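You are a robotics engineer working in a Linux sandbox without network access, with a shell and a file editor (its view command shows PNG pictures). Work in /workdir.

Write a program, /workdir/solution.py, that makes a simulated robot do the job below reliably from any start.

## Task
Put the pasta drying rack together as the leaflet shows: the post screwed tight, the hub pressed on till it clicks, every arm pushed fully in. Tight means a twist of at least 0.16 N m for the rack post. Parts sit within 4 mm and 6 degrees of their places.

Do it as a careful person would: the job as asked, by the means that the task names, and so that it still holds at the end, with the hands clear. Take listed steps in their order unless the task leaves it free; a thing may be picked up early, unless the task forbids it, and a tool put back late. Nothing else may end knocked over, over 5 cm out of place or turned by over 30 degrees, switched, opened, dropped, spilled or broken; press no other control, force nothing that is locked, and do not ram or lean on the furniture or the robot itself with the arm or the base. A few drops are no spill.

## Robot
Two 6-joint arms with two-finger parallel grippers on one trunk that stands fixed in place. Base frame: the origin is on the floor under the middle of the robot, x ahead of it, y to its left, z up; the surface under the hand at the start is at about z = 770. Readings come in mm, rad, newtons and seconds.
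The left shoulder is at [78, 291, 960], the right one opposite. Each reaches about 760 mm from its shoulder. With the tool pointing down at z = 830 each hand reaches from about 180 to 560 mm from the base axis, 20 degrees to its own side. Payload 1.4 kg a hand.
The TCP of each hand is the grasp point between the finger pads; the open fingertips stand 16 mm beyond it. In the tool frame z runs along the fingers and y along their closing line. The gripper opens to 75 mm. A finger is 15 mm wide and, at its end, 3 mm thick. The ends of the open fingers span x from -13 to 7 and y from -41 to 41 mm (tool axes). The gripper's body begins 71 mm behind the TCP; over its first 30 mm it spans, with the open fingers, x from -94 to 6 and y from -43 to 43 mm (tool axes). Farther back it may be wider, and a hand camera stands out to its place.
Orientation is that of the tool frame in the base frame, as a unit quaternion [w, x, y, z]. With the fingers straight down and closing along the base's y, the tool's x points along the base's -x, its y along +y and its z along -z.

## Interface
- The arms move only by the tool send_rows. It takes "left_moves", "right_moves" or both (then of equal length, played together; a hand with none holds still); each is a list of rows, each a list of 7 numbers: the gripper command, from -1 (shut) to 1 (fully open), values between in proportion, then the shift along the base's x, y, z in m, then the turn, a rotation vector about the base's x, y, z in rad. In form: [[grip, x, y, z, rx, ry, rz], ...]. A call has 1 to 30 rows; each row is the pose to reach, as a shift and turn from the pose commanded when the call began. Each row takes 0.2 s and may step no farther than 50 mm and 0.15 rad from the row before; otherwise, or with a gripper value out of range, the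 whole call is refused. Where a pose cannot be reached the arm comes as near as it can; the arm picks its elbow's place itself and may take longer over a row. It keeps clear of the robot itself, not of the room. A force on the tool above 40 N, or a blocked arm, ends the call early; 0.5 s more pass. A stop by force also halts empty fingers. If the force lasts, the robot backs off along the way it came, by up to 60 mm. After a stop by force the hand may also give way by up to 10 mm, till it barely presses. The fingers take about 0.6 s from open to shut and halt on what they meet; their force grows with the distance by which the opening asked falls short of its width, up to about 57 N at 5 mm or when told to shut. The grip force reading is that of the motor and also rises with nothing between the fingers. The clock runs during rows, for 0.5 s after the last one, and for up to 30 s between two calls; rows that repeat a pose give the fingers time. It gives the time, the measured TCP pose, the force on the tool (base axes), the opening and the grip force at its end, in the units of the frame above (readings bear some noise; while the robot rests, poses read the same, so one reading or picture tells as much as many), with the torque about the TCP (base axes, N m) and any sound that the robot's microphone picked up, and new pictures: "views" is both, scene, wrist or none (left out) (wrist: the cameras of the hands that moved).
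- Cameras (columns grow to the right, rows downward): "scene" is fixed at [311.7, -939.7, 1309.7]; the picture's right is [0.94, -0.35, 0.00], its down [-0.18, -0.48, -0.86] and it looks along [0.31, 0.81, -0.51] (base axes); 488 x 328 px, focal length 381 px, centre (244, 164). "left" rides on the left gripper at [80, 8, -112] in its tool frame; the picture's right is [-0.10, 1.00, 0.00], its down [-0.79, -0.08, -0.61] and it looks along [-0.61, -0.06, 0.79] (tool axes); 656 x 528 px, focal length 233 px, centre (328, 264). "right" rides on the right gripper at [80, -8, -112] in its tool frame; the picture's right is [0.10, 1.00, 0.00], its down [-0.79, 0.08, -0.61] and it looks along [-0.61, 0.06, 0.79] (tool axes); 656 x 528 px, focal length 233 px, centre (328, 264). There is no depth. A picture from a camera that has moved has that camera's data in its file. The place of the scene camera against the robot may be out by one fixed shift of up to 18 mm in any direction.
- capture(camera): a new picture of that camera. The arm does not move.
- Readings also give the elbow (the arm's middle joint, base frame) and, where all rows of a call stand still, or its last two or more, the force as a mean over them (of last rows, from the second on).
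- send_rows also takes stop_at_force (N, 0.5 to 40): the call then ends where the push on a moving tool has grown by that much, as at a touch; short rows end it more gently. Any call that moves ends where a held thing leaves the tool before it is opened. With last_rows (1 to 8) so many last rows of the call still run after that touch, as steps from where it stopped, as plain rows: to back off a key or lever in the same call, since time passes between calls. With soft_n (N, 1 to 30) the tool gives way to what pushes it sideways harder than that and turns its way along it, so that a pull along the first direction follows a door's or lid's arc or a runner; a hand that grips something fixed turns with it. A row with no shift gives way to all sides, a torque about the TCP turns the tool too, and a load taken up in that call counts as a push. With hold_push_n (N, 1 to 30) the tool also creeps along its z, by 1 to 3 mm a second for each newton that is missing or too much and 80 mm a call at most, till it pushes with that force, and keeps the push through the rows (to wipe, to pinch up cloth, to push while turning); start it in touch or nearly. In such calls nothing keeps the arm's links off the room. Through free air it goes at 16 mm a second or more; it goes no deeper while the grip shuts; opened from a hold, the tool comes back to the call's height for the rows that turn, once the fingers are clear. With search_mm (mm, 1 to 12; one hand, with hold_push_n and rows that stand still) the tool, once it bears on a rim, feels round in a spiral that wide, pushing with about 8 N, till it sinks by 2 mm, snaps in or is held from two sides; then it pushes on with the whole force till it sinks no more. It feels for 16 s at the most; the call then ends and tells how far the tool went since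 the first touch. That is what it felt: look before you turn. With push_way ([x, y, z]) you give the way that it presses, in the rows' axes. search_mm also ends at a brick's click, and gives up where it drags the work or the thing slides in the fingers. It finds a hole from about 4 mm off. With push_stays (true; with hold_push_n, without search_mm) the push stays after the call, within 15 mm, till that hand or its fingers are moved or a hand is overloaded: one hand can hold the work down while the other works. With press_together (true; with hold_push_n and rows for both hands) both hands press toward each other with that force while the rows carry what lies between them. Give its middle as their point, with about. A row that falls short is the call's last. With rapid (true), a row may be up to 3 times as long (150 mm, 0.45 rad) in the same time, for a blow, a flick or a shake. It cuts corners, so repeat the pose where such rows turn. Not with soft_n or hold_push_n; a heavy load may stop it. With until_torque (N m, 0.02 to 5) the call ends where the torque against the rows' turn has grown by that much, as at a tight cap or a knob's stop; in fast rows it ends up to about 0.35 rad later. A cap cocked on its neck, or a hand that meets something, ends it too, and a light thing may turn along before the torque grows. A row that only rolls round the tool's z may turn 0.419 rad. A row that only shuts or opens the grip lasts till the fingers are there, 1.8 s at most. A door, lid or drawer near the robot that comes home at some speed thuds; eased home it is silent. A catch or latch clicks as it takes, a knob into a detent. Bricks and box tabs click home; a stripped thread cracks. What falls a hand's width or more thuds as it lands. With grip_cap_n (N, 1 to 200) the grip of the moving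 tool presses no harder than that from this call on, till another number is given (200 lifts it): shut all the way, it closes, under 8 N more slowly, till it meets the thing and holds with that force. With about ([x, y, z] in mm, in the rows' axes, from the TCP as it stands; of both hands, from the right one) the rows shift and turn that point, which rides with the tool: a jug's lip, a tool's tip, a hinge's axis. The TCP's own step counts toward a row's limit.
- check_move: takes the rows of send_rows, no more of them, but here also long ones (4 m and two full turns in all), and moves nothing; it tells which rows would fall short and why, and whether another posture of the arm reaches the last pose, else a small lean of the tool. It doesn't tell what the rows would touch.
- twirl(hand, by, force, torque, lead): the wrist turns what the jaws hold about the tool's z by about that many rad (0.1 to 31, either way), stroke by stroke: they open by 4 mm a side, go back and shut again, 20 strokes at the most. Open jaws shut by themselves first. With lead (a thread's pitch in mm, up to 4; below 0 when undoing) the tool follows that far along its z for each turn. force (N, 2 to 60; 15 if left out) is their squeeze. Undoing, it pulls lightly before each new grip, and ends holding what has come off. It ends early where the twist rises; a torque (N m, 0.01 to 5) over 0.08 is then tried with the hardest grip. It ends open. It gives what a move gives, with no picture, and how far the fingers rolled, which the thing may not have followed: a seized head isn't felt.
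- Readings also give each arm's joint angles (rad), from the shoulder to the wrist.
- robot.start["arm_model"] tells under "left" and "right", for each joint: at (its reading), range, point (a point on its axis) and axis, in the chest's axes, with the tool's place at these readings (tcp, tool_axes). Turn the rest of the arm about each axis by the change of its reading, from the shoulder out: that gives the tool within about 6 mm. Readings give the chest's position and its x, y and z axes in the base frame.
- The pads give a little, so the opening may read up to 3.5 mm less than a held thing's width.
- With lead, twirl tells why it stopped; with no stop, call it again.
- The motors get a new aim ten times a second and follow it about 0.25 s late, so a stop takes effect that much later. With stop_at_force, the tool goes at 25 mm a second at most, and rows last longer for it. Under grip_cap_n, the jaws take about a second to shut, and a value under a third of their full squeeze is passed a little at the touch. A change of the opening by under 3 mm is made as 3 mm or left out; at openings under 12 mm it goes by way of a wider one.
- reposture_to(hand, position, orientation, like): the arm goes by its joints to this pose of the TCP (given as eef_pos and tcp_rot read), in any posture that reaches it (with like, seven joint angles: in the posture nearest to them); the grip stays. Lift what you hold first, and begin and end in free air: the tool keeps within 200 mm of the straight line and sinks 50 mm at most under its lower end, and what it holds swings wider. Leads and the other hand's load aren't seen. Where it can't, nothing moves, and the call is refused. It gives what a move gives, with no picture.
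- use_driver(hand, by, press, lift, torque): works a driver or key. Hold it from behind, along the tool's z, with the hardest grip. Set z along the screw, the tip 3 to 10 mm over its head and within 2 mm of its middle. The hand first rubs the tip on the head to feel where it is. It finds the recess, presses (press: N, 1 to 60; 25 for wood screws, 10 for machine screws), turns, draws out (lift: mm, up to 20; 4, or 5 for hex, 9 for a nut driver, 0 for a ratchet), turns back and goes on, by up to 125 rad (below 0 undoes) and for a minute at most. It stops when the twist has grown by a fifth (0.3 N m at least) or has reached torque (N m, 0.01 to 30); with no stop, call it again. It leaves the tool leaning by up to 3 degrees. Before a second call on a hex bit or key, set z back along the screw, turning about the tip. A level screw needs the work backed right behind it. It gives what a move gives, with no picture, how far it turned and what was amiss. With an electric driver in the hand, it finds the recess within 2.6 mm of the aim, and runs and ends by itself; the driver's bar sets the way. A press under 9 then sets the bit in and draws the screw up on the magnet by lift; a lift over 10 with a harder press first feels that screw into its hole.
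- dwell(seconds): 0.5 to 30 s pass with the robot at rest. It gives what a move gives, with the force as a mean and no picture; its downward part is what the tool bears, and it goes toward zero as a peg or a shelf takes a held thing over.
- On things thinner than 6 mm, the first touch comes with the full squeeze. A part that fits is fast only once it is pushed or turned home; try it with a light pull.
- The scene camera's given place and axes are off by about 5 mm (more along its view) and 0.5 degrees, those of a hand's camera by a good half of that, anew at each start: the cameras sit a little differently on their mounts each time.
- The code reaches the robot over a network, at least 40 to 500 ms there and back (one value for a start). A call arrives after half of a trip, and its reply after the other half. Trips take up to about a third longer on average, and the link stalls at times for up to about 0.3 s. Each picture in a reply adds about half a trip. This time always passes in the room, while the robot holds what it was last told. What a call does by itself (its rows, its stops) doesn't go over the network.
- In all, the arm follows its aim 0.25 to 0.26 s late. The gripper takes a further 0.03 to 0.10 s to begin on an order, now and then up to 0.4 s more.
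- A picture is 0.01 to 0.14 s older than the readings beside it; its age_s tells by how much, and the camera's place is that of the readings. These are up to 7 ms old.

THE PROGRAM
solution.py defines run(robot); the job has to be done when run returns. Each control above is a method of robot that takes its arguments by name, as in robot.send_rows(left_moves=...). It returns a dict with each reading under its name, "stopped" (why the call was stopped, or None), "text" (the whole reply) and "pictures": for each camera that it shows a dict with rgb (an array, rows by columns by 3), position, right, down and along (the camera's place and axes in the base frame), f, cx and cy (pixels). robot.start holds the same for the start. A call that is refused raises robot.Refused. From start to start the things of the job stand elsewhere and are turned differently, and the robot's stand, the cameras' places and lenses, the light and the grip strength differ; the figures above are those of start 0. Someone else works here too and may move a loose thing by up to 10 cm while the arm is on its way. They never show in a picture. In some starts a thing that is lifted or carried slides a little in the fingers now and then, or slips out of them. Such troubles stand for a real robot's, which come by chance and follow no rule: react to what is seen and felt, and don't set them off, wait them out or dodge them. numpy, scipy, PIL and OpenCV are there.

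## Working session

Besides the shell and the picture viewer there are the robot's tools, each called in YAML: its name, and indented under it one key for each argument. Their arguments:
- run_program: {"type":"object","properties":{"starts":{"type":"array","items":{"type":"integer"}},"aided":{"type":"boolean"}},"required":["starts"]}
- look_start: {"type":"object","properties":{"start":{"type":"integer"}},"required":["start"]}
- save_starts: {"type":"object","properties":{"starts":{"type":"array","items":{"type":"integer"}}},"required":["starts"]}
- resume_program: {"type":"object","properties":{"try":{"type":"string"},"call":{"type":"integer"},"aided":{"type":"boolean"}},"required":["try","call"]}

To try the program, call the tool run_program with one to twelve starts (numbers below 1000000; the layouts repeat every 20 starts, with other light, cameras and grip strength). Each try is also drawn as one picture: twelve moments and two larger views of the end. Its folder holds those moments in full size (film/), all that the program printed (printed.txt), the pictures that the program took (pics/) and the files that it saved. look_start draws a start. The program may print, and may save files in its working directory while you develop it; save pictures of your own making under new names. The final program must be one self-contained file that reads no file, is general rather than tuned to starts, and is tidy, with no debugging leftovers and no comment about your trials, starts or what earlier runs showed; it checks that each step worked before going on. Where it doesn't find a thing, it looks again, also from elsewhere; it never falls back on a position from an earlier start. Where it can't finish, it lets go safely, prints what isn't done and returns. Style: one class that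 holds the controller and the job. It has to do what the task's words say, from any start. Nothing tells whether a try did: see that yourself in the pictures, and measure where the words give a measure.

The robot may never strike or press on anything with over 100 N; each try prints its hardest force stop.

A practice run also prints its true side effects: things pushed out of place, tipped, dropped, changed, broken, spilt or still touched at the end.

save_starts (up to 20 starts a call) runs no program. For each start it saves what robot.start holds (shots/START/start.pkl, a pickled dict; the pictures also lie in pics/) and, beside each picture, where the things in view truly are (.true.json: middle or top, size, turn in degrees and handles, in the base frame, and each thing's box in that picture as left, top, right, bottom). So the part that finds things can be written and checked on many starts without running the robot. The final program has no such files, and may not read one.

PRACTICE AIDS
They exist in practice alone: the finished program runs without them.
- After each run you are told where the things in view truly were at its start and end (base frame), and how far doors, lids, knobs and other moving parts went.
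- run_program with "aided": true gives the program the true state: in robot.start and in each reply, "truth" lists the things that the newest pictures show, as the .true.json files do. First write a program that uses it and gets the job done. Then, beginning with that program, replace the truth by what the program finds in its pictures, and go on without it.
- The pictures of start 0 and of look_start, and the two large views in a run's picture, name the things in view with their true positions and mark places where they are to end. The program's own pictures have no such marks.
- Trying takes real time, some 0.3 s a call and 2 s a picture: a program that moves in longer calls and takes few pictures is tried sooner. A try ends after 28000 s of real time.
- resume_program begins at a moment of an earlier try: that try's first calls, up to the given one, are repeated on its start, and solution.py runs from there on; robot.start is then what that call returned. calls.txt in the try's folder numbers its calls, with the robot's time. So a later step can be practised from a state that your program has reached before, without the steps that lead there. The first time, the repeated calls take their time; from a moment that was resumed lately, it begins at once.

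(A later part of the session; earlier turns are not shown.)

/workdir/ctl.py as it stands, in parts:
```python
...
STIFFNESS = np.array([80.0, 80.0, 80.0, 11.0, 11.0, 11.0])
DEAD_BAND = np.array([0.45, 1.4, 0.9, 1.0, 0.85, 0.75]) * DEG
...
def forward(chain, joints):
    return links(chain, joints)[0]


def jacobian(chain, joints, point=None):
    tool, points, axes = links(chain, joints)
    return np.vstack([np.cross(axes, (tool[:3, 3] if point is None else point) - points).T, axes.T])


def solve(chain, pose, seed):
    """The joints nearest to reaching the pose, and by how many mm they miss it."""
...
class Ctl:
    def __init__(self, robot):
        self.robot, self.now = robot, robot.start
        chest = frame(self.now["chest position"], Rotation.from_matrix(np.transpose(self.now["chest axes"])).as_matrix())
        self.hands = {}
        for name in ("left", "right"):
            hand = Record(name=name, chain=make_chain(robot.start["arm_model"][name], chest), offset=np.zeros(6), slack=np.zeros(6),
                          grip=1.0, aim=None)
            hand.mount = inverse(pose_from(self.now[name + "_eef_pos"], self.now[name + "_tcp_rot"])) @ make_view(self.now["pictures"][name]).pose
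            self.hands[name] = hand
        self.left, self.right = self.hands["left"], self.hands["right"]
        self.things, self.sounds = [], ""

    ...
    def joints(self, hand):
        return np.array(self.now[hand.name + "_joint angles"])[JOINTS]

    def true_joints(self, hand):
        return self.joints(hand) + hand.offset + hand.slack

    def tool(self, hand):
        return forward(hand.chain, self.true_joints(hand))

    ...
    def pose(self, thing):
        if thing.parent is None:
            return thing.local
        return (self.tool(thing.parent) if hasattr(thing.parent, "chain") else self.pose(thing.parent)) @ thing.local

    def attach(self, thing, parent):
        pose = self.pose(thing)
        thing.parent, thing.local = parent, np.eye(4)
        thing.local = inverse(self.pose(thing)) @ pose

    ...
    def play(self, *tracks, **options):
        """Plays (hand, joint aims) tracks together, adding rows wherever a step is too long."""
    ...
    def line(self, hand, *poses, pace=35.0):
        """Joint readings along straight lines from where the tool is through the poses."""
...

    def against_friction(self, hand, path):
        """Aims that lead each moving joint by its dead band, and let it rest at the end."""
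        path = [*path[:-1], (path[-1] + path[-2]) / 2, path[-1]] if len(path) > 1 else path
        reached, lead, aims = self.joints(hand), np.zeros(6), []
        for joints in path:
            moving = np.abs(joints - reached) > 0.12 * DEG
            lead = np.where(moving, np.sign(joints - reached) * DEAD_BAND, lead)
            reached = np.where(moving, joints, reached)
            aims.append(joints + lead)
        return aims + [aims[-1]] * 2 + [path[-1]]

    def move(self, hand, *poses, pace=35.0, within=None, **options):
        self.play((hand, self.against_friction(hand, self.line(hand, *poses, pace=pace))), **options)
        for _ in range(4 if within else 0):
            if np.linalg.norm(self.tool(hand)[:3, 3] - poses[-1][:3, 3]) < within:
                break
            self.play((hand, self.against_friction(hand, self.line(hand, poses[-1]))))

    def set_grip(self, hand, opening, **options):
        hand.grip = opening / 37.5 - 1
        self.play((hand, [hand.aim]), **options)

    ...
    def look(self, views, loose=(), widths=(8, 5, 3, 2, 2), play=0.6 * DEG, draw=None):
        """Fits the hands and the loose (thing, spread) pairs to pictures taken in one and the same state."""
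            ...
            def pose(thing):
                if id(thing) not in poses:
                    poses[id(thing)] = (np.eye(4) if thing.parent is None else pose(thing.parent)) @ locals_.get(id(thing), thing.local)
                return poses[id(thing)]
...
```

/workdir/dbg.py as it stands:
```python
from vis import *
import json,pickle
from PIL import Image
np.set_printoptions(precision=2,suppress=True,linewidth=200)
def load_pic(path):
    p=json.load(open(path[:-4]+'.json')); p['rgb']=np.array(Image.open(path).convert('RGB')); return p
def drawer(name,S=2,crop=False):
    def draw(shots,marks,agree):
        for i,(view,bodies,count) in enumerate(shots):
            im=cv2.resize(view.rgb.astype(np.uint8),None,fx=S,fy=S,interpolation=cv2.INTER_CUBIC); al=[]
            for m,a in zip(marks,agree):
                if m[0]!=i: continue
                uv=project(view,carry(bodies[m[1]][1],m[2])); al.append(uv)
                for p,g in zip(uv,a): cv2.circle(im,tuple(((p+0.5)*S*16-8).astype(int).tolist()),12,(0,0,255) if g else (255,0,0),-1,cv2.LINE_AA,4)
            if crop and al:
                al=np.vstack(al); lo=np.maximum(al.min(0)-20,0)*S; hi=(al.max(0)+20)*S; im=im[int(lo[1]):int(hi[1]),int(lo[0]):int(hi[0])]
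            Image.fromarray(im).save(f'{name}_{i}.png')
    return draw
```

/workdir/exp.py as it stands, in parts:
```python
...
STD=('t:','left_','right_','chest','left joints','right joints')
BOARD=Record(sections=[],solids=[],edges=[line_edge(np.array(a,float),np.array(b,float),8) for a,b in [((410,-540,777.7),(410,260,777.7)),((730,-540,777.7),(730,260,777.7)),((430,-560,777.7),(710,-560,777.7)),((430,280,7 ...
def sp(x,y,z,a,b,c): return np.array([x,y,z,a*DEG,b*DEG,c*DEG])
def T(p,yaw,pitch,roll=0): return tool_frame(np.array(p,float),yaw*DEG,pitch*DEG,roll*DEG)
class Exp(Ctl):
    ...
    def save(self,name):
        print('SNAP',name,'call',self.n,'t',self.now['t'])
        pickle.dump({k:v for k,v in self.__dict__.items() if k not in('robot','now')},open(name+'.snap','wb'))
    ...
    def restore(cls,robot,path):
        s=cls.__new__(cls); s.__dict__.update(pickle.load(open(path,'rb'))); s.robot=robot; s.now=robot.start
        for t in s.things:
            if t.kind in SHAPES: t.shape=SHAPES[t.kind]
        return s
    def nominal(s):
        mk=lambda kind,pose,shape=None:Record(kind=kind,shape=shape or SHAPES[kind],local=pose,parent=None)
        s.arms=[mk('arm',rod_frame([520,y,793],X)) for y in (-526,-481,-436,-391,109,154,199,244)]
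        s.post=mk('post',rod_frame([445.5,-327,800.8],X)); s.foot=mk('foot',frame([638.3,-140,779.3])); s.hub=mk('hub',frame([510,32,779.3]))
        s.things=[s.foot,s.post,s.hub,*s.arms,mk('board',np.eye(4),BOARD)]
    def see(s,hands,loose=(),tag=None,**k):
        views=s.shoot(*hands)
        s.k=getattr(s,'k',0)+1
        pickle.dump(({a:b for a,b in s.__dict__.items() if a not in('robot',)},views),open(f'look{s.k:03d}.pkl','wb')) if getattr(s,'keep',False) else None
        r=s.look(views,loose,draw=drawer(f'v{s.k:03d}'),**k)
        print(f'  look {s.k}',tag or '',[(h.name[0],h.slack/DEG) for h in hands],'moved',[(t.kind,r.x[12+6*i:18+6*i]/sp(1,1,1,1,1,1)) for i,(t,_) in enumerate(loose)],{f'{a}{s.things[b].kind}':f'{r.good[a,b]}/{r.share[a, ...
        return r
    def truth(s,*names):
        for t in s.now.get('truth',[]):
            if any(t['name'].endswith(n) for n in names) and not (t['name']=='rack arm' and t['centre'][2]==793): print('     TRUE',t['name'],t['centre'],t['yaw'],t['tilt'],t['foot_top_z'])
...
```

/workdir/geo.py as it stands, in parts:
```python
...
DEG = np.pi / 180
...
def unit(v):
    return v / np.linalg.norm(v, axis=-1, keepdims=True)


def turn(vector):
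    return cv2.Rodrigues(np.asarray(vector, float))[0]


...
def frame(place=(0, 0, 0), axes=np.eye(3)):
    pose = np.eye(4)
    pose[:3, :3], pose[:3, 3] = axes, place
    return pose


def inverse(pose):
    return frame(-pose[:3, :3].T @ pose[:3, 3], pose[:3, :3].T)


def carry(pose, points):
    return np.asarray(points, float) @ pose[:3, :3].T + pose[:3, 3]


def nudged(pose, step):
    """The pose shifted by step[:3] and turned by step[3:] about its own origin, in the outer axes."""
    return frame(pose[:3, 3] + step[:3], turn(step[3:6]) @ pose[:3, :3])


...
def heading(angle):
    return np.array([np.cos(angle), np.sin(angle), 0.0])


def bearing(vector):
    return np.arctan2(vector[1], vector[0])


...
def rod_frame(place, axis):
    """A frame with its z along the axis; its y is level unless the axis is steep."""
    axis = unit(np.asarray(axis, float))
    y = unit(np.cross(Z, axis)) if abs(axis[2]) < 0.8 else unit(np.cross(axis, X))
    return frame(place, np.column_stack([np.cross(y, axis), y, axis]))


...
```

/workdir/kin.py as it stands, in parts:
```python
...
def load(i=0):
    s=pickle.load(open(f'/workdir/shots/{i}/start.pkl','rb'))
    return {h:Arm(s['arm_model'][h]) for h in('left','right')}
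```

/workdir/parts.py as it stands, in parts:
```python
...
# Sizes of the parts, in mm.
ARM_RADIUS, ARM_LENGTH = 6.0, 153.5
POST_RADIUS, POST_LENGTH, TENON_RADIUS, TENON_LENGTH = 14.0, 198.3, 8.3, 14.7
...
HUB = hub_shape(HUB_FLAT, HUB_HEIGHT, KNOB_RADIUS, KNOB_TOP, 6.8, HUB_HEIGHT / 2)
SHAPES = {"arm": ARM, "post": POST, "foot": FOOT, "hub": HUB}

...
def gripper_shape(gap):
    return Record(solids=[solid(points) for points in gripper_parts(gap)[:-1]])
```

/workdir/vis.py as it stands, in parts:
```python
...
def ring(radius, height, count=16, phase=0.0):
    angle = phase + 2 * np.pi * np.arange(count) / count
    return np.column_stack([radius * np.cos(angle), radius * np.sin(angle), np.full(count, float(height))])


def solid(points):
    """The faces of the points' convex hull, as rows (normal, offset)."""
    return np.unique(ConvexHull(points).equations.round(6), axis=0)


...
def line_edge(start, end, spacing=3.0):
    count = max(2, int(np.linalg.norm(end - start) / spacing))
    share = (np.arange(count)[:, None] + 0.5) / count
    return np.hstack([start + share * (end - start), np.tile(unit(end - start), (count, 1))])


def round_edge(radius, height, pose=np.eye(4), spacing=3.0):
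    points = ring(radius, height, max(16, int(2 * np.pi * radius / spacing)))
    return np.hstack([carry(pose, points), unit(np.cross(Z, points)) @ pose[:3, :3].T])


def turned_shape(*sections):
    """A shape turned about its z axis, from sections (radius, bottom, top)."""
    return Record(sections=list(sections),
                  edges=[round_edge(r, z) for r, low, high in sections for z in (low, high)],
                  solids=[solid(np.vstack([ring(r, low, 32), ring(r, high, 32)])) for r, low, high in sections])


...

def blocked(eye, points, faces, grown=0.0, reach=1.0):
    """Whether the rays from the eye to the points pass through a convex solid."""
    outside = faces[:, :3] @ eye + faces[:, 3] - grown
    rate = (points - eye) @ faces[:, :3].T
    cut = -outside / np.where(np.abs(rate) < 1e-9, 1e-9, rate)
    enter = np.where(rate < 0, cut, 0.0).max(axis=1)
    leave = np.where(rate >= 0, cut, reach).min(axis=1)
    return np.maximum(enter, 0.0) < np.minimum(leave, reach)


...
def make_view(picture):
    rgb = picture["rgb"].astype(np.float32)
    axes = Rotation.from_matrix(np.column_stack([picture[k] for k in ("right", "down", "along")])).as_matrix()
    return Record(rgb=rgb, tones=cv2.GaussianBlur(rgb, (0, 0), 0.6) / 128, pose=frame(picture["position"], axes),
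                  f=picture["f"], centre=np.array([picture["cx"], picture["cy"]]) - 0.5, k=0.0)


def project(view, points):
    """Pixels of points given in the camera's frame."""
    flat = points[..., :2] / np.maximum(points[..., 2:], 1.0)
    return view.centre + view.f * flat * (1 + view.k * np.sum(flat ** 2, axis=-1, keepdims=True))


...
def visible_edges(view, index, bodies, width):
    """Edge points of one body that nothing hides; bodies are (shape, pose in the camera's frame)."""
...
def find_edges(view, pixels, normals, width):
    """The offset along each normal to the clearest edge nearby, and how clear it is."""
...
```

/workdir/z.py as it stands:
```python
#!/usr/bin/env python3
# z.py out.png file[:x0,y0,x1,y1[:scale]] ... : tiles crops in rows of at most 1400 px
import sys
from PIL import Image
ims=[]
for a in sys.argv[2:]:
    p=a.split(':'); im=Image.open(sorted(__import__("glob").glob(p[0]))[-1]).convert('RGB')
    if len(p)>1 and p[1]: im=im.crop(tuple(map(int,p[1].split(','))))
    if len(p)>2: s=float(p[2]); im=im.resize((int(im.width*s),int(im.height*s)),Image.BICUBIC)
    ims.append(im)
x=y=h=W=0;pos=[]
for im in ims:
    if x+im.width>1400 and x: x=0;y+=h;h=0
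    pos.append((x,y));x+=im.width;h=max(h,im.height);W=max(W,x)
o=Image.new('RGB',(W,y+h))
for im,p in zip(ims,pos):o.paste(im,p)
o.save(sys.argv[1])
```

View /workdir/tmp/a.png

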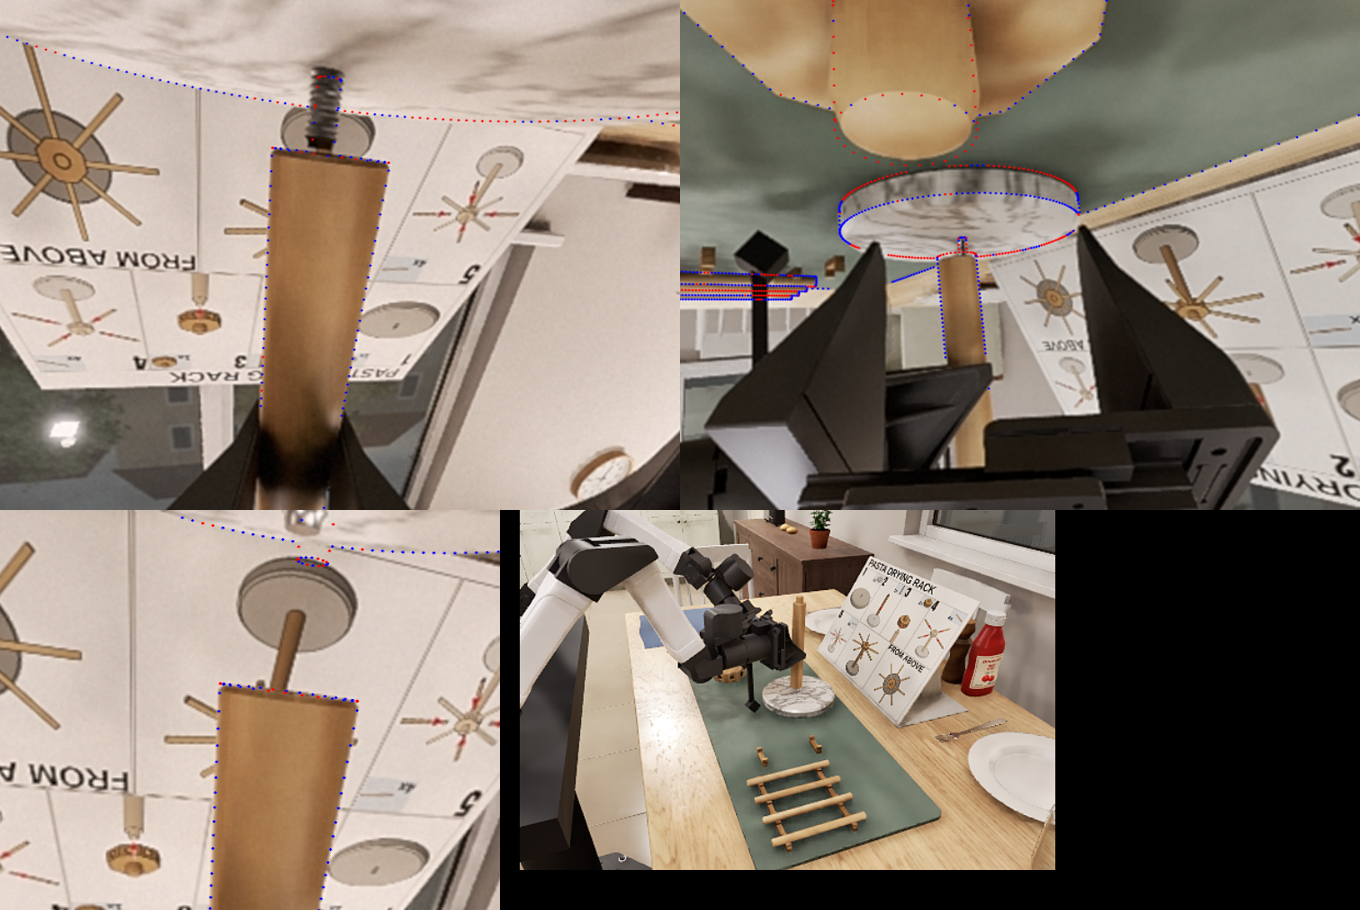

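```bash
cd /workdir; python3 - <<'E'
s=open('vis.py').read()
a=s.index('def turned_shape');b=s.index('def blocked')
s=s[:a]+'''def turned_shape(*pieces):
    """A shape turned about its z axis. Each convex piece is a list of (radius, z) from its bottom up."""
    return Record(pieces=[np.array(piece, float) for piece in pieces], edges=[],
                  solids=[solid(np.vstack([ring(r, z, 32) for r, z in piece])) for piece in pieces])


def hub_shape(knob, flat, height, hole):
    shape = turned_shape(knob)
    low, high = (ring(flat / np.cos(np.pi / 8), z, 8, np.pi / 8) for z in (0, height))
    shape.solids.append(solid(np.vstack([low, high])))
    for k in range(8):
        shape.edges += [line_edge(low[k - 1], low[k]), line_edge(high[k - 1], high[k]), line_edge(low[k], high[k]),
                        round_edge(hole, flat, rod_frame(Z * height / 2, heading(k * np.pi / 4)), 2.0)]
    return shape


def edges_seen_from(shape, eye):
    """Points and tangents of the shape's fixed edges and of its outline as seen from the eye."""
    edges = list(shape.edges)
    away = np.hypot(eye[0], eye[1])
    for piece in shape.pieces:
        slopes = np.vstack([[1, 0], np.diff(piece, axis=0), [-1, 0]])
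        for k, (radius, z) in enumerate(piece):
            circle = round_edge(radius, z, spacing=min(3.0, radius / 3))
            outward = circle[:, :2] @ eye[:2] / radius - radius
            facing = [outward * dz - (eye[2] - z) * dr > 0 for dr, dz in slopes[k:k + 2]]
            edges.append(circle[facing[0] != facing[1]])
            if slopes[k + 1, 0] == 0 and away > radius * 1.05:
                for side in (-1, 1):
                    start = radius * heading(bearing(eye) + side * np.arccos(radius / away)) + Z * z
                    edges.append(line_edge(start, start + Z * slopes[k + 1, 1], min(3.0, slopes[k + 1, 1] / 12)))
    return np.vstack(edges)


'''+s[b:]
open('vis.py','w').write(s)
s=open('parts.py').read()
a=s.index('ARM_RADIUS, ARM');b=s.index('SHAPES =')
s=s[:a]+'''ARM_RADIUS, ARM_LENGTH = 6.0, 155.0
POST_RADIUS, POST_LENGTH, TENON_RADIUS, TENON_TOP = 14.0, 200.0, 8.5, 215.0
FOOT_RADIUS, FOOT_HEIGHT, STUD_RADIUS, STUD_TOP = 85.0, 18.0, 3.8, 34.0
HUB_FLAT, HUB_HEIGHT, KNOB_RADIUS, KNOB_TOP = 40.0, 26.0, 13.0, 55.0

ARM = turned_shape([(5, -77.5), (6, -76.5), (6, 76.5), (5, 77.5)])
POST = turned_shape([(13, 0), (14, 1), (14, 199), (13, 200)], [(8.5, 198), (8.5, 214), (7.5, 215)])
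FOOT = turned_shape([(85, 0), (85, 15.3), (82, 18)], [(3.8, 16), (3.8, 33), (3, 34)])
HUB = hub_shape([(13, 24), (13, 52), (10.5, 55)], HUB_FLAT, HUB_HEIGHT, 6.8)
'''+s[b:]
s=s.replace('sections=[]','pieces=[]')
open('parts.py','w').write(s)
s=open('exp.py').read().replace('sections=[]','pieces=[]')
s=s.replace("rod_frame([445.5,-327,800.8],X)","rod_frame([445.2,-327,800.8],X)")
open('exp.py','w').write(s)
E
cat > solution.py <<'E'
import sys; sys.path.insert(0,'/workdir')
from exp import *
def run(robot):
    s=Exp.restore(robot,'/workdir/runs/006_start0/survey.snap'); R,L=s.right,s.left; s.nominal(); s.keep=True; s.k=0
    def lookfrom(h,cam,yaw,pitch):
        P=T([0,0,0],yaw,pitch); P[:3,3]=np.array(cam)-P[:3,:3]@h.mount[:3,3]
        s.move(h,P); s.see([h])
    lookfrom(R,[480,-190,850],15,30)
    lookfrom(R,[530,-170,825],15,10)
    lookfrom(R,[530,-170,880],15,25)
    lookfrom(R,[450,-200,900],15,60)
    lookfrom(R,[440,-60,850],50,20)
    lookfrom(R,[440,-60,815],50,10)
    lookfrom(R,[440,-60,900],50,40)
    lookfrom(R,[560,-260,860],-20,40)
    lookfrom(R,[600,-270,850],-45,25)
    s.move(R,T([450,-330,920],0,60))
    lookfrom(L,[420,130,850],-45,30)
    lookfrom(L,[430,110,810],-45,15)
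    lookfrom(L,[440,100,880],-45,35)
E
```

```text
(no output)
```

resume_program:
  try: "006_start0"
  call: 14
  aided: true

```text
start 0: the program ran to its end; ended at 88 s after 25 calls; force stops 0; side effects: none; picture: runs/007_start0/film.png
truly, at the start (base frame, mm): rack arm middle [520.0, 109.0, 793.0], turned -90.0 degrees; rack arm middle [520.0, -391.0, 793.0], turned -90.0 degrees; rack arm middle [520.0, 154.0, 793.0], turned -90.0 degrees; rack arm middle [520.0, -436.0, 793.0], turned -90.0 degrees; rack arm middle [520.0, 199.0, 793.0], turned -90.0 degrees; rack arm middle [520.0, -481.0, 793.0], turned -90.0 degrees; rack arm middle [520.0, 244.0, 793.0], turned -90.0 degrees; rack arm middle [520.0, -526.0, 793.0], turned -90.0 degrees; rack post middle [553.0, -327.0, 801.0], turned -90.0 degrees; rack hub middle [510.0, 32.0, 806.0], turned -90.0 degrees
truly, at the end (base frame, mm): rack arm middle [520.0, 109.0, 793.0], turned -90.0 degrees; rack arm middle [520.0, -391.0, 793.0], turned -90.0 degrees; rack arm middle [520.0, 154.0, 793.0], turned -90.0 degrees; rack arm middle [520.0, -436.0, 793.0], turned -90.0 degrees; rack arm middle [520.0, -481.0, 793.0], turned -90.0 degrees; rack arm middle [520.0, 244.0, 793.0], turned -90.0 degrees; rack arm middle [520.0, -526.0, 793.0], turned -90.0 degrees; rack post middle [553.0, -327.0, 801.0], turned -90.0 degrees; rack hub middle [510.0, 32.0, 806.0], turned -90.0 degrees; green work board middle [570.0, -140.0, 783.0], turned -90.0 degrees; pasta rack foot middle [638.0, -140.0, 796.0], turned -90.0 degrees; pasta rack leaflet middle [892.0, -106.0, 903.0], turned -90.0 degrees
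truly, parts that move: pepper mill top turns from 0 (shut) to 360 (open) degrees: -0 at the start, -0 to -0 on the way, -0 at the end
  look 1  [('r', array([ 0.19,  0.34,  0.19, -0.6 ,  0.33,  0.07]))] moved [] {'0foot': '185/0.8', '0post': '1/0.2', '0hub': '6/0.8'}
  look 2  [('r', array([ 0.17,  0.59, -0.02, -0.38,  0.21, -0.03]))] moved [] {'0foot': '101/0.7'}
  look 3  [('r', array([ 0.06,  0.2 ,  0.11, -0.1 ,  0.03,  0.02]))] moved [] {'0foot': '106/0.9'}
  look 4  [('r', array([ 0.18, -0.15,  0.44, -0.13,  0.27,  0.1 ]))] moved [] {'0foot': '160/0.8', '0post': '51/0.7', '0hub': '133/0.8'}
  look 5  [('r', array([ 0.32,  0.77, -0.61,  0.25,  0.26, -0.27]))] moved [] {'0hub': '83/0.6'}
  look 6  [('r', array([ 0.34,  0.96, -0.77,  0.28,  0.19, -0.18]))] moved [] {'0hub': '116/0.6'}
  look 7  [('r', array([ 0.47,  0.36,  0.01,  0.11,  0.6 , -0.14]))] moved [] {'0foot': '34/0.9', '0hub': '105/0.8'}
  look 8  [('r', array([ 0.07,  0.06,  0.08,  0.1 , -0.21, -0.01]))] moved [] {'0foot': '47/0.8', '0post': '49/0.8'}
  look 9  [('r', array([ 0.06, -0.02,  0.28, -0.01, -0.57,  0.04]))] moved [] {'0post': '21/0.6'}
  look 10  [('l', array([-0.15,  0.96, -1.48,  0.9 , -0.1 , -0.49]))] moved [] {'0foot': '76/0.6', '0post': '166/0.9', '0hub': '154/0.6'}
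  look 11  [('l', array([-0.13,  1.08, -1.3 ,  0.37, -0.23, -0.85]))] moved [] {'0post': '138/0.9', '0hub': '83/0.3'}
  look 12  [('l', array([-0.25,  0.61, -0.68,  0.32, -0.19, -0.47]))] moved [] {'0foot': '144/0.7', '0post': '170/0.9', '0hub': '50/0.5'}
```

```bash
cd /workdir; D=runs/007_start0; ./z.py tmp/a.png $D/v002_0.png:200,150,1100,520:0.77 $D/v003_0.png:200,0,1100,400:0.77  $D/v006_0.png:430,100,930,560:0.9 $D/v007_0.png:430,100,930,560:0.9 $D/v011_0.png:400,100,900,560:0.9 $D/v008_0.png:200,0,1100,500:0.75 $D/v009_0.png:200,0,1100,500:0.75
```

```text
(no output)
```

View /workdir/tmp/a.png

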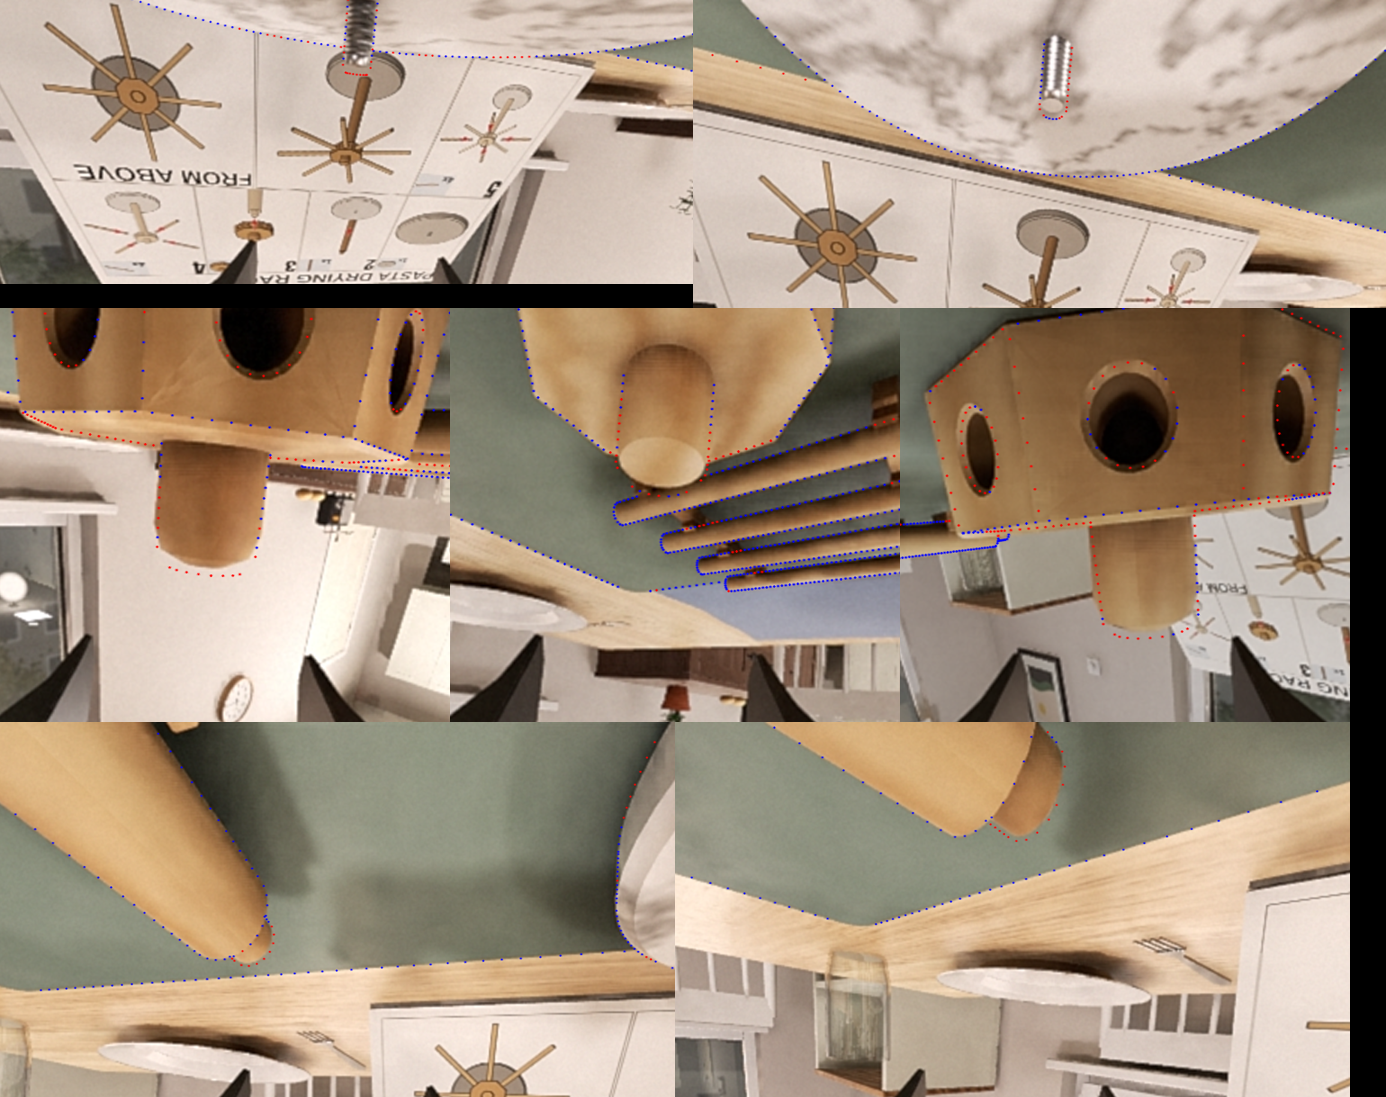

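```bash
cd /workdir; cat > t5.py <<'E'
from exp import *
from kin import q2m
import sys
V=[]
for f in sorted(glob.glob('runs/007_start0/look*.pkl')):
    st,views=pickle.load(open(f,'rb')); s=Exp.__new__(Exp); s.__dict__.update(st); s.nominal()
    r=s.look(views); v=views[0]; V.append((v,forward(v.hand.chain,v.joints[v.hand.name]+v.hand.offset+v.hand.slack)@v.hand.mount,v.hand.mount))
M={h.name:h.mount for h in s.hands.values()}
W=[(t.shape,t.local) for t in s.things]; GR=gripper_shape(75)
for i in range(11):
    o=pickle.load(open(f'runs/002_start0/o{i:03d}.pkl','rb'))
    for h in ('left','right'):
        if h not in o['pictures']: continue
        v=make_view(o['pictures'][h]); C=v.pose
        r=fit(lambda x:[(v,[(a,inverse(nudged(C,x))@p) for a,p in W]+[(GR,inverse(M[h]))],len(W))],[10,10,10,.06,.06,.06],(20,14,10,8,5,3,2,2))
        V.append((v,nudged(C,r.x),M[h]))
from scipy.optimize import least_squares
names={}
def key(k): return names.setdefault(k,len(names))
D=[]
for j,(v,C,m) in enumerate(V):
    bodies=[(a,inverse(C)@p) for a,p in W]+[(GR,inverse(m))]
    for b,t in enumerate(s.things):
        pts,px,n=visible_edges(v,b,bodies,4)
        if not len(pts): continue
        off,stg=find_edges(v,px,n,4); found=px+off[:,None]*n
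        for p,f,nn,sg in zip(pts,found,n,stg):
            if sg<0.05: continue
            r=np.hypot(*p[:2]); terms=[]
            if t.kind=='board': terms=[(key('board z'),Z),(key('board xy'),np.array([np.sign(p[0]-570)*(abs(p[0]-570)>159),np.sign(p[1]+140)*(abs(p[1]+140)>419),0]))]
            elif t.kind=='hub' and r>30:
                a=round(bearing(p)/(np.pi/4))*np.pi/4; o=heading(a); q=p-o*(p@o)-Z*13
                if abs(np.linalg.norm(q)-6.8)<.01: terms=[(key('hole r'),unit(q)),(key('hole z'),Z),(key('hole depth'),o)]
                else: terms=[(key('flat'),np.r_[p[:2],0]/40)]+([(key(f'hub z{p[2]:.0f}'),Z)] if min(abs(p[2]),abs(p[2]-26))<.01 else [])
            else:
                vert=[z for pc in t.shape.pieces for rr,z in pc if abs(z-p[2])<1e-3 and abs(rr-r)<1e-3]
                terms=[(key(f'{t.kind} r{r:.1f}'),np.r_[p[:2],0]/r)]+([(key(f'{t.kind} r{r:.1f} z{abs(p[2]):.1f}'),Z*(np.sign(p[2]) or 1))] if vert else [])
            terms+=[(key(f'_{b}{ax}'),t.local[:3,:3].T@e) for ax,e in zip('xyz',np.eye(3))]
            D.append((j,b,p,f,nn,terms))
N=len(names); A=np.zeros((len(D),N+6*len(V))); y=np.zeros(len(D))
for i,(j,b,p,f,nn,terms) in enumerate(D):
    v,C,m=V[j]; w=carry(W[b][1],p); c=carry(inverse(C),w); y[i]=(f-project(v,c))@nn
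    g=np.array([(project(v,c+1e-3*e)-project(v,c))@nn/1e-3 for e in np.eye(3)]); gw=C[:3,:3]@g
    for k,d in terms: A[i,k]+=gw@W[b][1][:3,:3]@d
    A[i,N+6*j:N+6*j+6]=np.r_[-gw,-np.cross(w-C[:3,3],gw)/100]
pri=np.r_[[1/0.3 if k[0]=='_' else 1/2 for k in names],np.full(6*len(V),1/3)]; x=np.zeros(A.shape[1])
for sc in (3,2,1,.7,.5,.5,.5,.5):
    w=1/(1+((y-A@x)/sc)**2)**2/1.0; H=A.T@(A*w[:,None])+np.diag(pri**2); x=np.linalg.solve(H,A.T@(w*y))
sd=np.sqrt(np.diag(np.linalg.inv(H)))
print([f'{k}: {x[i]:+.2f}±{sd[i]:.2f}' for k,i in sorted(names.items()) if k[0]!='_' or k[:2] in('_0','_2') or k[:3] in('_1x','_1y','_1z')])
E
python3 t5.py
```

```text
['_0x: -0.19±0.14', '_0y: -0.08±0.13', '_0z: +0.10±0.28', '_1x: -0.07±0.28', '_1y: +0.03±0.14', '_1z: +0.07±0.13', '_2x: +0.10±0.11', '_2y: -0.02±0.13', '_2z: -0.03±0.28', 'arm r5.0: -1.00±0.26', 'arm r5.0 z77.5: +0.09±0.12', 'arm r6.0: +0.02±0.02', 'arm r6.0 z76.5: -0.87±0.16', 'board xy: -0.12±0.13', 'board z: +0.19±0.33', 'flat: +0.15±0.04', 'foot r3.0: -2.46±0.59', 'foot r3.0 z34.0: +1.38±0.45', 'foot r3.8: -0.67±0.09', 'foot r3.8 z33.0: -0.31±0.53', 'foot r82.0: -0.33±0.27', 'foot r82.0 z18.0: +0.91±0.33', 'foot r85.0: +0.12±0.08', 'foot r85.0 z0.0: +2.23±0.32', 'foot r85.0 z15.3: +0.05±0.33', 'hole depth: +0.06±0.07', 'hole r: -0.22±0.09', 'hole z: +1.00±0.33', 'hub r10.5: +0.61±0.69', 'hub r10.5 z55.0: -1.33±0.41', 'hub r13.0: +0.29±0.06', 'hub r13.0 z52.0: -2.29±0.54', 'hub z0: +0.60±0.31', 'hub z26: +0.62±0.31', 'post r13.0: -0.37±0.69', 'post r13.0 z0.0: -0.25±0.39', 'post r13.0 z200.0: -0.27±0.64', 'post r14.0: +0.07±0.03', 'post r14.0 z1.0: +0.06±0.57', 'post r14.0 z199.0: -0.57±0.37', 'post r7.5: -0.55±1.18', 'post r7.5 z215.0: -1.03±1.03', 'post r8.5: -0.56±0.08', 'post r8.5 z214.0: -1.07±0.38']
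```

```bash
cd /workdir; python3 - <<'E'
s=open('parts.py').read()
a=s.index('ARM_RADIUS, ARM');b=s.index('SHAPES =')
s=s[:a]+'''ARM_RADIUS, ARM_LENGTH = 6.0, 155.0
POST_RADIUS, POST_LENGTH, TENON_RADIUS, TENON_TOP = 14.0, 200.0, 8.0, 214.0
FOOT_RADIUS, FOOT_HEIGHT, STUD_RADIUS, STUD_TOP = 85.0, 19.0, 3.3, 34.0
HUB_FLAT, HUB_HEIGHT, KNOB_RADIUS, KNOB_TOP = 40.0, 27.0, 13.2, 53.7

ARM = turned_shape([(4.3, -77.5), (6, -75.7), (6, 75.7), (4.3, 77.5)])
POST = turned_shape([(13, 0), (14, 1), (14, 198.5), (12.8, 199.8)], [(8, 198), (8, 213), (7, 214)])
FOOT = turned_shape([(84, 1), (85, 2.2), (85, 15.4), (81.7, 19)], [(3.3, 17), (3.3, 33), (2.3, 34)])
HUB = hub_shape([(13.2, 24), (13.2, 50), (11, 53.7)], 40.1, 0.6, 26.7, 6.6)
'''+s[b:]
open('parts.py','w').write(s)
s=open('vis.py').read()
s=s.replace('def hub_shape(knob, flat, height, hole)','def hub_shape(knob, flat, bottom, top, hole)').replace('for z in (0, height))','for z in (bottom, top))').replace('rod_frame(Z * height / 2,','rod_frame(Z * (bottom + top) / 2,')
open('vis.py','w').write(s)
s=open('ctl.py').read()
a=s.index('    def against_friction');b=s.index('    def set_grip')
s=s[:a]+'''    def against_friction(self, hand, path, rest=True):
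        """Aims that lead each moving joint by its dead band, and let it rest at the end."""
        reached, lead, aims = self.joints(hand), np.zeros(6), []
        for joints in path:
            moving = np.abs(joints - reached) > 0.15 * DEG
            lead = np.where(moving, np.sign(joints - reached), lead)
            reached = np.where(moving, joints, reached)
            aims.append(joints + lead * DEAD_BAND + hand.sag)
        hand.lead = lead
        return aims + ([aims[-1]] * 2 + [path[-1] + hand.sag] if rest else [])

    def yielding(self, hand, force, point):
        """How far the joints give when the hand pushes with the force at the point."""
        return jacobian(hand.chain, self.true_joints(hand), point)[:3].T @ force / 1000 / STIFFNESS

    def move(self, hand, *poses, pace=35.0, within=None, point=np.zeros(3), **options):
        for attempt in range(5 if within else 1):
            path = self.line(hand, *poses[-1 if attempt else 0:], pace=pace)
            if len(path) > 1:
                path.insert(-1, (path[-1] + path[-2]) / 2)
            self.play((hand, self.against_friction(hand, path)), **options)
            short = path[-1] - self.joints(hand)
            hand.sag = np.clip(hand.sag + 0.5 * short, -3 * DEG, 3 * DEG)
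            miss = carry(self.tool(hand), point) - carry(poses[-1], point)
            if self.verbose: print('      mv', hand.lead, short / DEG, hand.sag / DEG, miss)
            if within and np.linalg.norm(miss) < within:
                break

'''+s[b:]
s=s.replace('grip=1.0, aim=None)','sag=np.zeros(6), grip=1.0, aim=None)')
open('ctl.py','w').write(s)
s=open('exp.py').read()
s=s.replace("        for t in s.things:\n            if t.kind in SHAPES","        for h in s.hands.values(): h.__dict__.setdefault('sag',np.zeros(6))\n        for t in s.things:\n            if t.kind in SHAPES")
s=s.replace("[638.3,-140,779.3]","[638.1,-140,779.3]")
s+='''    def lookfrom(s,h,cam,yaw,pitch,roll=0):
        P=T([0,0,0],yaw,pitch,roll); P[:3,3]=np.array(cam)-P[:3,:3]@h.mount[:3,3]; s.move(h,P)
    def scene(s,*n):
        s.play((s.right,[s.right.aim]),views='scene'); s.truth(*n)
'''
open('exp.py','w').write(s)
E
cat > solution.py <<'E'
import sys; sys.path.insert(0,'/workdir')
from exp import *
def run(robot):
    s=Exp.restore(robot,'/workdir/runs/006_start0/survey.snap'); R,L=s.right,s.left; s.nominal(); s.keep=True; s.k=0; s.verbose=True
    g=carry(s.pose(s.post),[0,0,84])
    s.move(R,T(g+[0,0,40],0,90)); s.see([R])
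    s.move(R,T(g+[0,0,1],0,90),within=2); s.see([R])
    s.set_grip(R,0); s.attach(s.post,R); s.see([R],[(s.post,sp(1,1,1,1,1,1))])
    s.move(R,T(g+[0,0,60],0,90),T([520,-260,920],10,45),T([560,-190,930],15,0))
    s.lookfrom(L,[505,35,890],-52,40)
    stud=carry(s.pose(s.foot),[0,0,STUD_TOP])
    def aim(h): return frame(stud+Z*h,turn(Z*15*DEG))@frame(axes=turn(Z*(-bearing(inverse(s.post.local)[:3,2]))))@inverse(s.post.local)
    def rep(): P=s.pose(s.post); print('   post',P[:3,3]-stud,P[:3,2]); s.truth('post'); s.st(R)
    s.move(R,aim(22)); s.see([R,L],[(s.post,sp(1,1,2,1,1,1))]); rep()
    s.move(R,aim(7),within=1.5,point=s.post.local[:3,3]); s.see([R,L],[(s.post,sp(1,1,1,1,1,1))]); rep()
    s.move(R,aim(3),within=1.2,point=s.post.local[:3,3]); s.see([R,L],[(s.post,sp(1,1,1,1,1,1))]); rep()
    s.save('above')
    base=R.aim.copy()
    for f in (2,4,6):
        s.play((R,[base+s.yielding(R,-Z*f,stud)]*3)); s.see([R,L],[(s.post,sp(1,1,1,1,1,1))]); rep()
    s.save('pressed')
E
```

```text
(no output)
```

resume_program:
  try: "006_start0"
  call: 14
  aided: true

```text
start 0: the program ran to its end; ended at 89 s after 29 calls; force stops 0; side effects: pasta post is still touched; picture: runs/008_start0/film.png
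truly, at the start (base frame, mm): rack arm middle [520.0, 109.0, 793.0], turned -90.0 degrees; rack arm middle [520.0, -391.0, 793.0], turned -90.0 degrees; rack arm middle [520.0, 154.0, 793.0], turned -90.0 degrees; rack arm middle [520.0, -436.0, 793.0], turned -90.0 degrees; rack arm middle [520.0, 199.0, 793.0], turned -90.0 degrees; rack arm middle [520.0, -481.0, 793.0], turned -90.0 degrees; rack arm middle [520.0, 244.0, 793.0], turned -90.0 degrees; rack arm middle [520.0, -526.0, 793.0], turned -90.0 degrees; rack post middle [553.0, -327.0, 801.0], turned -90.0 degrees; rack hub middle [510.0, 32.0, 806.0], turned -90.0 degrees
truly, at the end (base frame, mm): rack arm middle [520.0, -391.0, 793.0], turned -90.0 degrees; rack arm middle [520.0, -436.0, 793.0], turned -90.0 degrees; rack arm middle [520.0, -481.0, 793.0], turned -90.0 degrees; rack arm middle [520.0, -526.0, 793.0], turned -90.0 degrees; rack post middle [639.0, -142.0, 920.0], turned -68.0 degrees; rack hub middle [510.0, 32.0, 806.0], turned -90.0 degrees; pasta rack foot middle [638.0, -140.0, 796.0], turned -90.0 degrees; green work board middle [570.0, -140.0, 783.0], turned -90.0 degrees; pasta rack leaflet middle [892.0, -106.0, 903.0], turned -90.0 degrees; fork middle [945.0, -380.0, 773.0], turned -177.0 degrees; pepper mill top middle [1059.0, -176.0, 914.0], turned to -0.0 degrees (shut 0.0, open 360.0); pepper mill middle [1059.0, -176.0, 830.0], turned 96.0 degrees; tomato ketchup bottle middle [1070.0, -250.0, 868.0], turned 0.0 degrees
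truly, parts that move: pepper mill top turns from 0 (shut) to 360 (open) degrees: -0 at the start, -0 to -0 on the way, -0 at the end; tomato ketchup bottle flip lid turns from 0 (shut) to 150 (open) degrees: -0 at the start, -0 to -0 on the way, -0 at the end
29 -0.08  0.15  0.33 -0.39 -0.69] [ 0.51 -1.05 -0.43]
      mv [ 0.  0.  0.  0. -1.  0.] [ 0.05 -0.13  0.04  0.14 -0.2  -0.  ] [ 0.32 -0.15  0.17  0.4  -0.49 -0.69] [ 0.51 -1.05 -0.43]
      mv [ 0.  0.  0.  0. -1.  0.] [ 0.05 -0.13  0.04  0.14 -0.2  -0.  ] [ 0.35 -0.21  0.19  0.47 -0.59 -0.69] [ 0.51 -1.05 -0.43]
  look 6  [('r', array([-0.05,  0.58, -0.44,  0.1 , -0.05, -0.01])), ('l', array([-0.22, -0.12,  0.94, -0.19,  0.05, -0.48]))] moved [('post', array([ 0.02,  0.03,  0.06, -0.  ,  0.11,  0.  ]))] {'0foot': '87/0.8', '0post': '78/1.0', '1foot': '194/0.9', '1post': '68/1.0', '1hub': '3/1.0'}
   post [ 1.34 -1.91  2.89] [ 0. -0.  1.]
     TRUE rack post [640.0, -142.0, 924.0] -68.0 0 [816.0, 1032.0]
  [37]  r [ 639.47 -142.53  900.29] z [ 0.97  0.25 -0.  ] strain [ 0.37 -0.28  0.21  0.54 -0.69 -0.7 ] F [1.1, -1.4, -0.4] gap 26.9
SNAP above call 37 t 75.4
  look 7  [('r', array([-0.06,  0.57, -0.45,  0.03, -0.  , -0.13])), ('l', array([-0.21, -0.12,  0.98, -0.17,  0.08, -0.46]))] moved [('post', array([ 0.01, -0.  , -0.03,  0.  , -0.02,  0.02]))] {'0foot': '78/0.7', '0post': '78/1.0', '1foot': '185/0.9', '1post': '69/1.0', '1hub': '4/1.0'}
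   post [-0.64 -2.72 -0.73] [0.02 0.   1.  ]
     TRUE rack post [639.0, -142.0, 920.0] -68.0 1 [813.0, 1028.0]
  [39]  r [ 638.69 -142.99  896.68] z [ 0.97  0.25 -0.02] strain [ 0.37  0.55  0.71  2.18 -0.69 -0.84] F [2.2, -0.4, 0.7] gap 26.9
  look 8  [('r', array([-0.07,  0.57, -0.46, -0.05, -0.  , -0.12])), ('l', array([-0.21, -0.13,  0.98, -0.17,  0.07, -0.47]))] moved [('post', array([-0.01,  0.01,  0.01,  0.  , -0.04,  0.01]))] {'0foot': '76/0.7', '0post': '77/1.0', '1foot': '184/0.9', '1post': '69/1.0', '1hub': '4/1.0'}
   post [-0.62 -2.73 -0.73] [0.02 0.   1.  ]
     TRUE rack post [639.0, -142.0, 920.0] -68.0 1 [813.0, 1028.0]
  [41]  r [ 638.73 -143.02  896.67] z [ 0.97  0.25 -0.02] strain [ 0.37  1.38  1.27  4.56 -0.69 -0.87] F [2.8, -0.2, 2.9] gap 26.9
  look 9  [('r', array([-0.06,  0.44, -0.46, -0.13,  0.04, -0.13])), ('l', array([-0.21, -0.13,  0.98, -0.16,  0.06, -0.36]))] moved [('post', array([-0.  ,  0.02,  0.05,  0.  , -0.04,  0.01]))] {'0foot': '75/0.7', '0post': '76/1.0', '1foot': '186/0.9', '1post': '69/1.0', '1hub': '5/1.0'}
   post [-0.61 -2.7  -0.73] [0.01 0.   1.  ]
     TRUE rack post [639.0, -142.0, 920.0] -68.0 1 [813.0, 1028.0]
  [43]  r [ 638.72 -143.01  896.67] z [ 0.97  0.25 -0.02] strain [ 0.37  2.1   1.83  6.94 -0.69 -0.91] F [2.1, -2.3, 4.0] gap 26.9
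SNAP pressed call 43 t 88.1
```

```bash
cd /workdir; D=$(ls -d runs/* | tail -1); echo $D; grep -v look $D/printed.txt | cut -c1-200 | head -34; tail -1 $D/calls.txt
```

```text
runs/008_start0
      mv [ 1.  1. -1.  1.  1.  1.] [ 0.01  1.19 -1.77  0.89  0.06 -0.13] [ 0.    0.6  -0.89  0.45  0.03 -0.06] [-0.79  0.23  2.2 ]
      mv [ 0.  1.  1. -1.  1. -1.] [ 0.13 -0.74  0.94 -0.52 -0.07  0.06] [ 0.07  0.23 -0.42  0.19 -0.01 -0.03] [-0.02 -1.35 -2.01]
      mv [ 0. -1.  1. -1.  0.  0.] [ 0.02 -0.62  0.82 -0.41 -0.07  0.06] [ 0.08 -0.09 -0.01 -0.02 -0.04  0.  ] [ 0.31 -0.42 -1.61]
      mv [ 1.  1.  1. -1.  1.  1.] [-0.03 -0.73 -0.54 -1.2   0.14  0.1 ] [ 0.07 -0.45 -0.28 -0.62  0.03  0.05] [ -4.1   -0.23 -14.67]
      mv [ 1.  1. -1.  1. -1. -1.] [ 0.22 -0.26  0.83 -1.48 -0.07 -0.04] [ 0.11 -0.13  0.41 -0.74 -0.04 -0.02] [-0.25  3.36 -0.92]
      mv [ 1.  1. -1.  1.  1.  0.] [ 0.13  0.56 -0.92  0.41 -0.04 -0.11] [ 0.13 -0.17 -0.74 -0.41  0.01 -0.  ] [-2.61 -2.2   0.91]
   post [ 3.04  0.36 22.63] [-0.  0.  1.]
     TRUE rack post [641.0, -139.0, 944.0] -67.0 0 [836.0, 1051.0]
  [25]  r [ 641.13 -139.7   920.03] z [ 0.97  0.26 -0.  ] strain [ 0.2   0.11 -1.08 -0.2  -0.01 -0.06] F [-2.6, -1.6, -1.1] gap 26.9
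      mv [ 0.  1.  1. -1.  0.  1.] [ 0.05  0.08  0.4   0.12 -0.06 -0.58] [ 0.16 -0.13 -0.54 -0.35 -0.02 -0.3 ] [2.48 1.27 4.05]
      mv [ 0.  0.  1.  0.  0. -1.] [ 0.05  0.08  0.4   0.12 -0.06 -0.35] [ 0.19 -0.1  -0.34 -0.29 -0.05 -0.47] [2.61 0.78 4.05]
      mv [ 0.  0.  1.  0.  0. -1.] [ 0.05  0.08  0.28  0.12 -0.06 -0.18] [ 0.22 -0.06 -0.2  -0.23 -0.08 -0.56] [2.09 0.23 3.25]
      mv [ 0.  0.  1.  0.  0. -1.] [-0.    0.08  0.28  0.12 -0.06 -0.07] [ 0.21 -0.02 -0.05 -0.17 -0.11 -0.6 ] [1.99 0.56 3.25]
      mv [0. 0. 1. 0. 0. 0.] [-0.    0.08  0.28  0.12 -0.06 -0.07] [ 0.21  0.02  0.09 -0.11 -0.14 -0.63] [1.99 0.56 3.25]
   post [ 2.46  0.39 10.35] [-0.01 -0.    1.  ]
     TRUE rack post [640.0, -140.0, 931.0] -68.0 0 [824.0, 1039.0]
  [31]  r [ 639.82 -140.44  907.73] z [0.97 0.26 0.01] strain [ 0.21  0.06  0.23 -0.05 -0.29 -0.66] F [0.3, -0.5, 1.0] gap 26.9
      mv [ 0.  1.  1. -1. -1.  0.] [ 0.05  0.16  0.04  0.37 -0.09 -0.12] [ 0.24  0.1   0.11  0.07 -0.19 -0.69] [ 1.54 -0.15  3.43]
      mv [0. 1. 0. 1. 0. 0.] [ 0.05 -0.24  0.04  0.37 -0.2  -0.  ] [ 0.27 -0.02  0.13  0.26 -0.29 -0.69] [ 0.73 -0.99 -0.63]
      mv [ 0. -1.  0.  1. -1.  0.] [ 0.05 -0.13  0.04  0.14 -0.2  -0.  ] [ 0.29 -0.08  0.15  0.33 -0.39 -0.69] [ 0.51 -1.05 -0.43]
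      mv [ 0.  0.  0.  0. -1.  0.] [ 0.05 -0.13  0.04  0.14 -0.2  -0.  ] [ 0.32 -0.15  0.17  0.4  -0.49 -0.69] [ 0.51 -1.05 -0.43]
      mv [ 0.  0.  0.  0. -1.  0.] [ 0.05 -0.13  0.04  0.14 -0.2  -0.  ] [ 0.35 -0.21  0.19  0.47 -0.59 -0.69] [ 0.51 -1.05 -0.43]
   post [ 1.34 -1.91  2.89] [ 0. -0.  1.]
     TRUE rack post [640.0, -142.0, 924.0] -68.0 0 [816.0, 1032.0]
  [37]  r [ 639.47 -142.53  900.29] z [ 0.97  0.25 -0.  ] strain [ 0.37 -0.28  0.21  0.54 -0.69 -0.7 ] F [1.1, -1.4, -0.4] gap 26.9
SNAP above call 37 t 75.4
   post [-0.64 -2.72 -0.73] [0.02 0.   1.  ]
     TRUE rack post [639.0, -142.0, 920.0] -68.0 1 [813.0, 1028.0]
  [39]  r [ 638.69 -142.99  896.68] z [ 0.97  0.25 -0.02] strain [ 0.37  0.55  0.71  2.18 -0.69 -0.84] F [2.2, -0.4, 0.7] gap 26.9
   post [-0.62 -2.73 -0.73] [0.02 0.   1.  ]
     TRUE rack post [639.0, -142.0, 920.0] -68.0 1 [813.0, 1028.0]
  [41]  r [ 638.73 -143.02  896.67] z [ 0.97  0.25 -0.02] strain [ 0.37  1.38  1.27  4.56 -0.69 -0.87] F [2.8, -0.2, 2.9] gap 26.9
   post [-0.61 -2.7  -0.73] [0.01 0.   1.  ]
     TRUE rack post [639.0, -142.0, 920.0] -68.0 1 [813.0, 1028.0]
43 88.1 s send_rows
```

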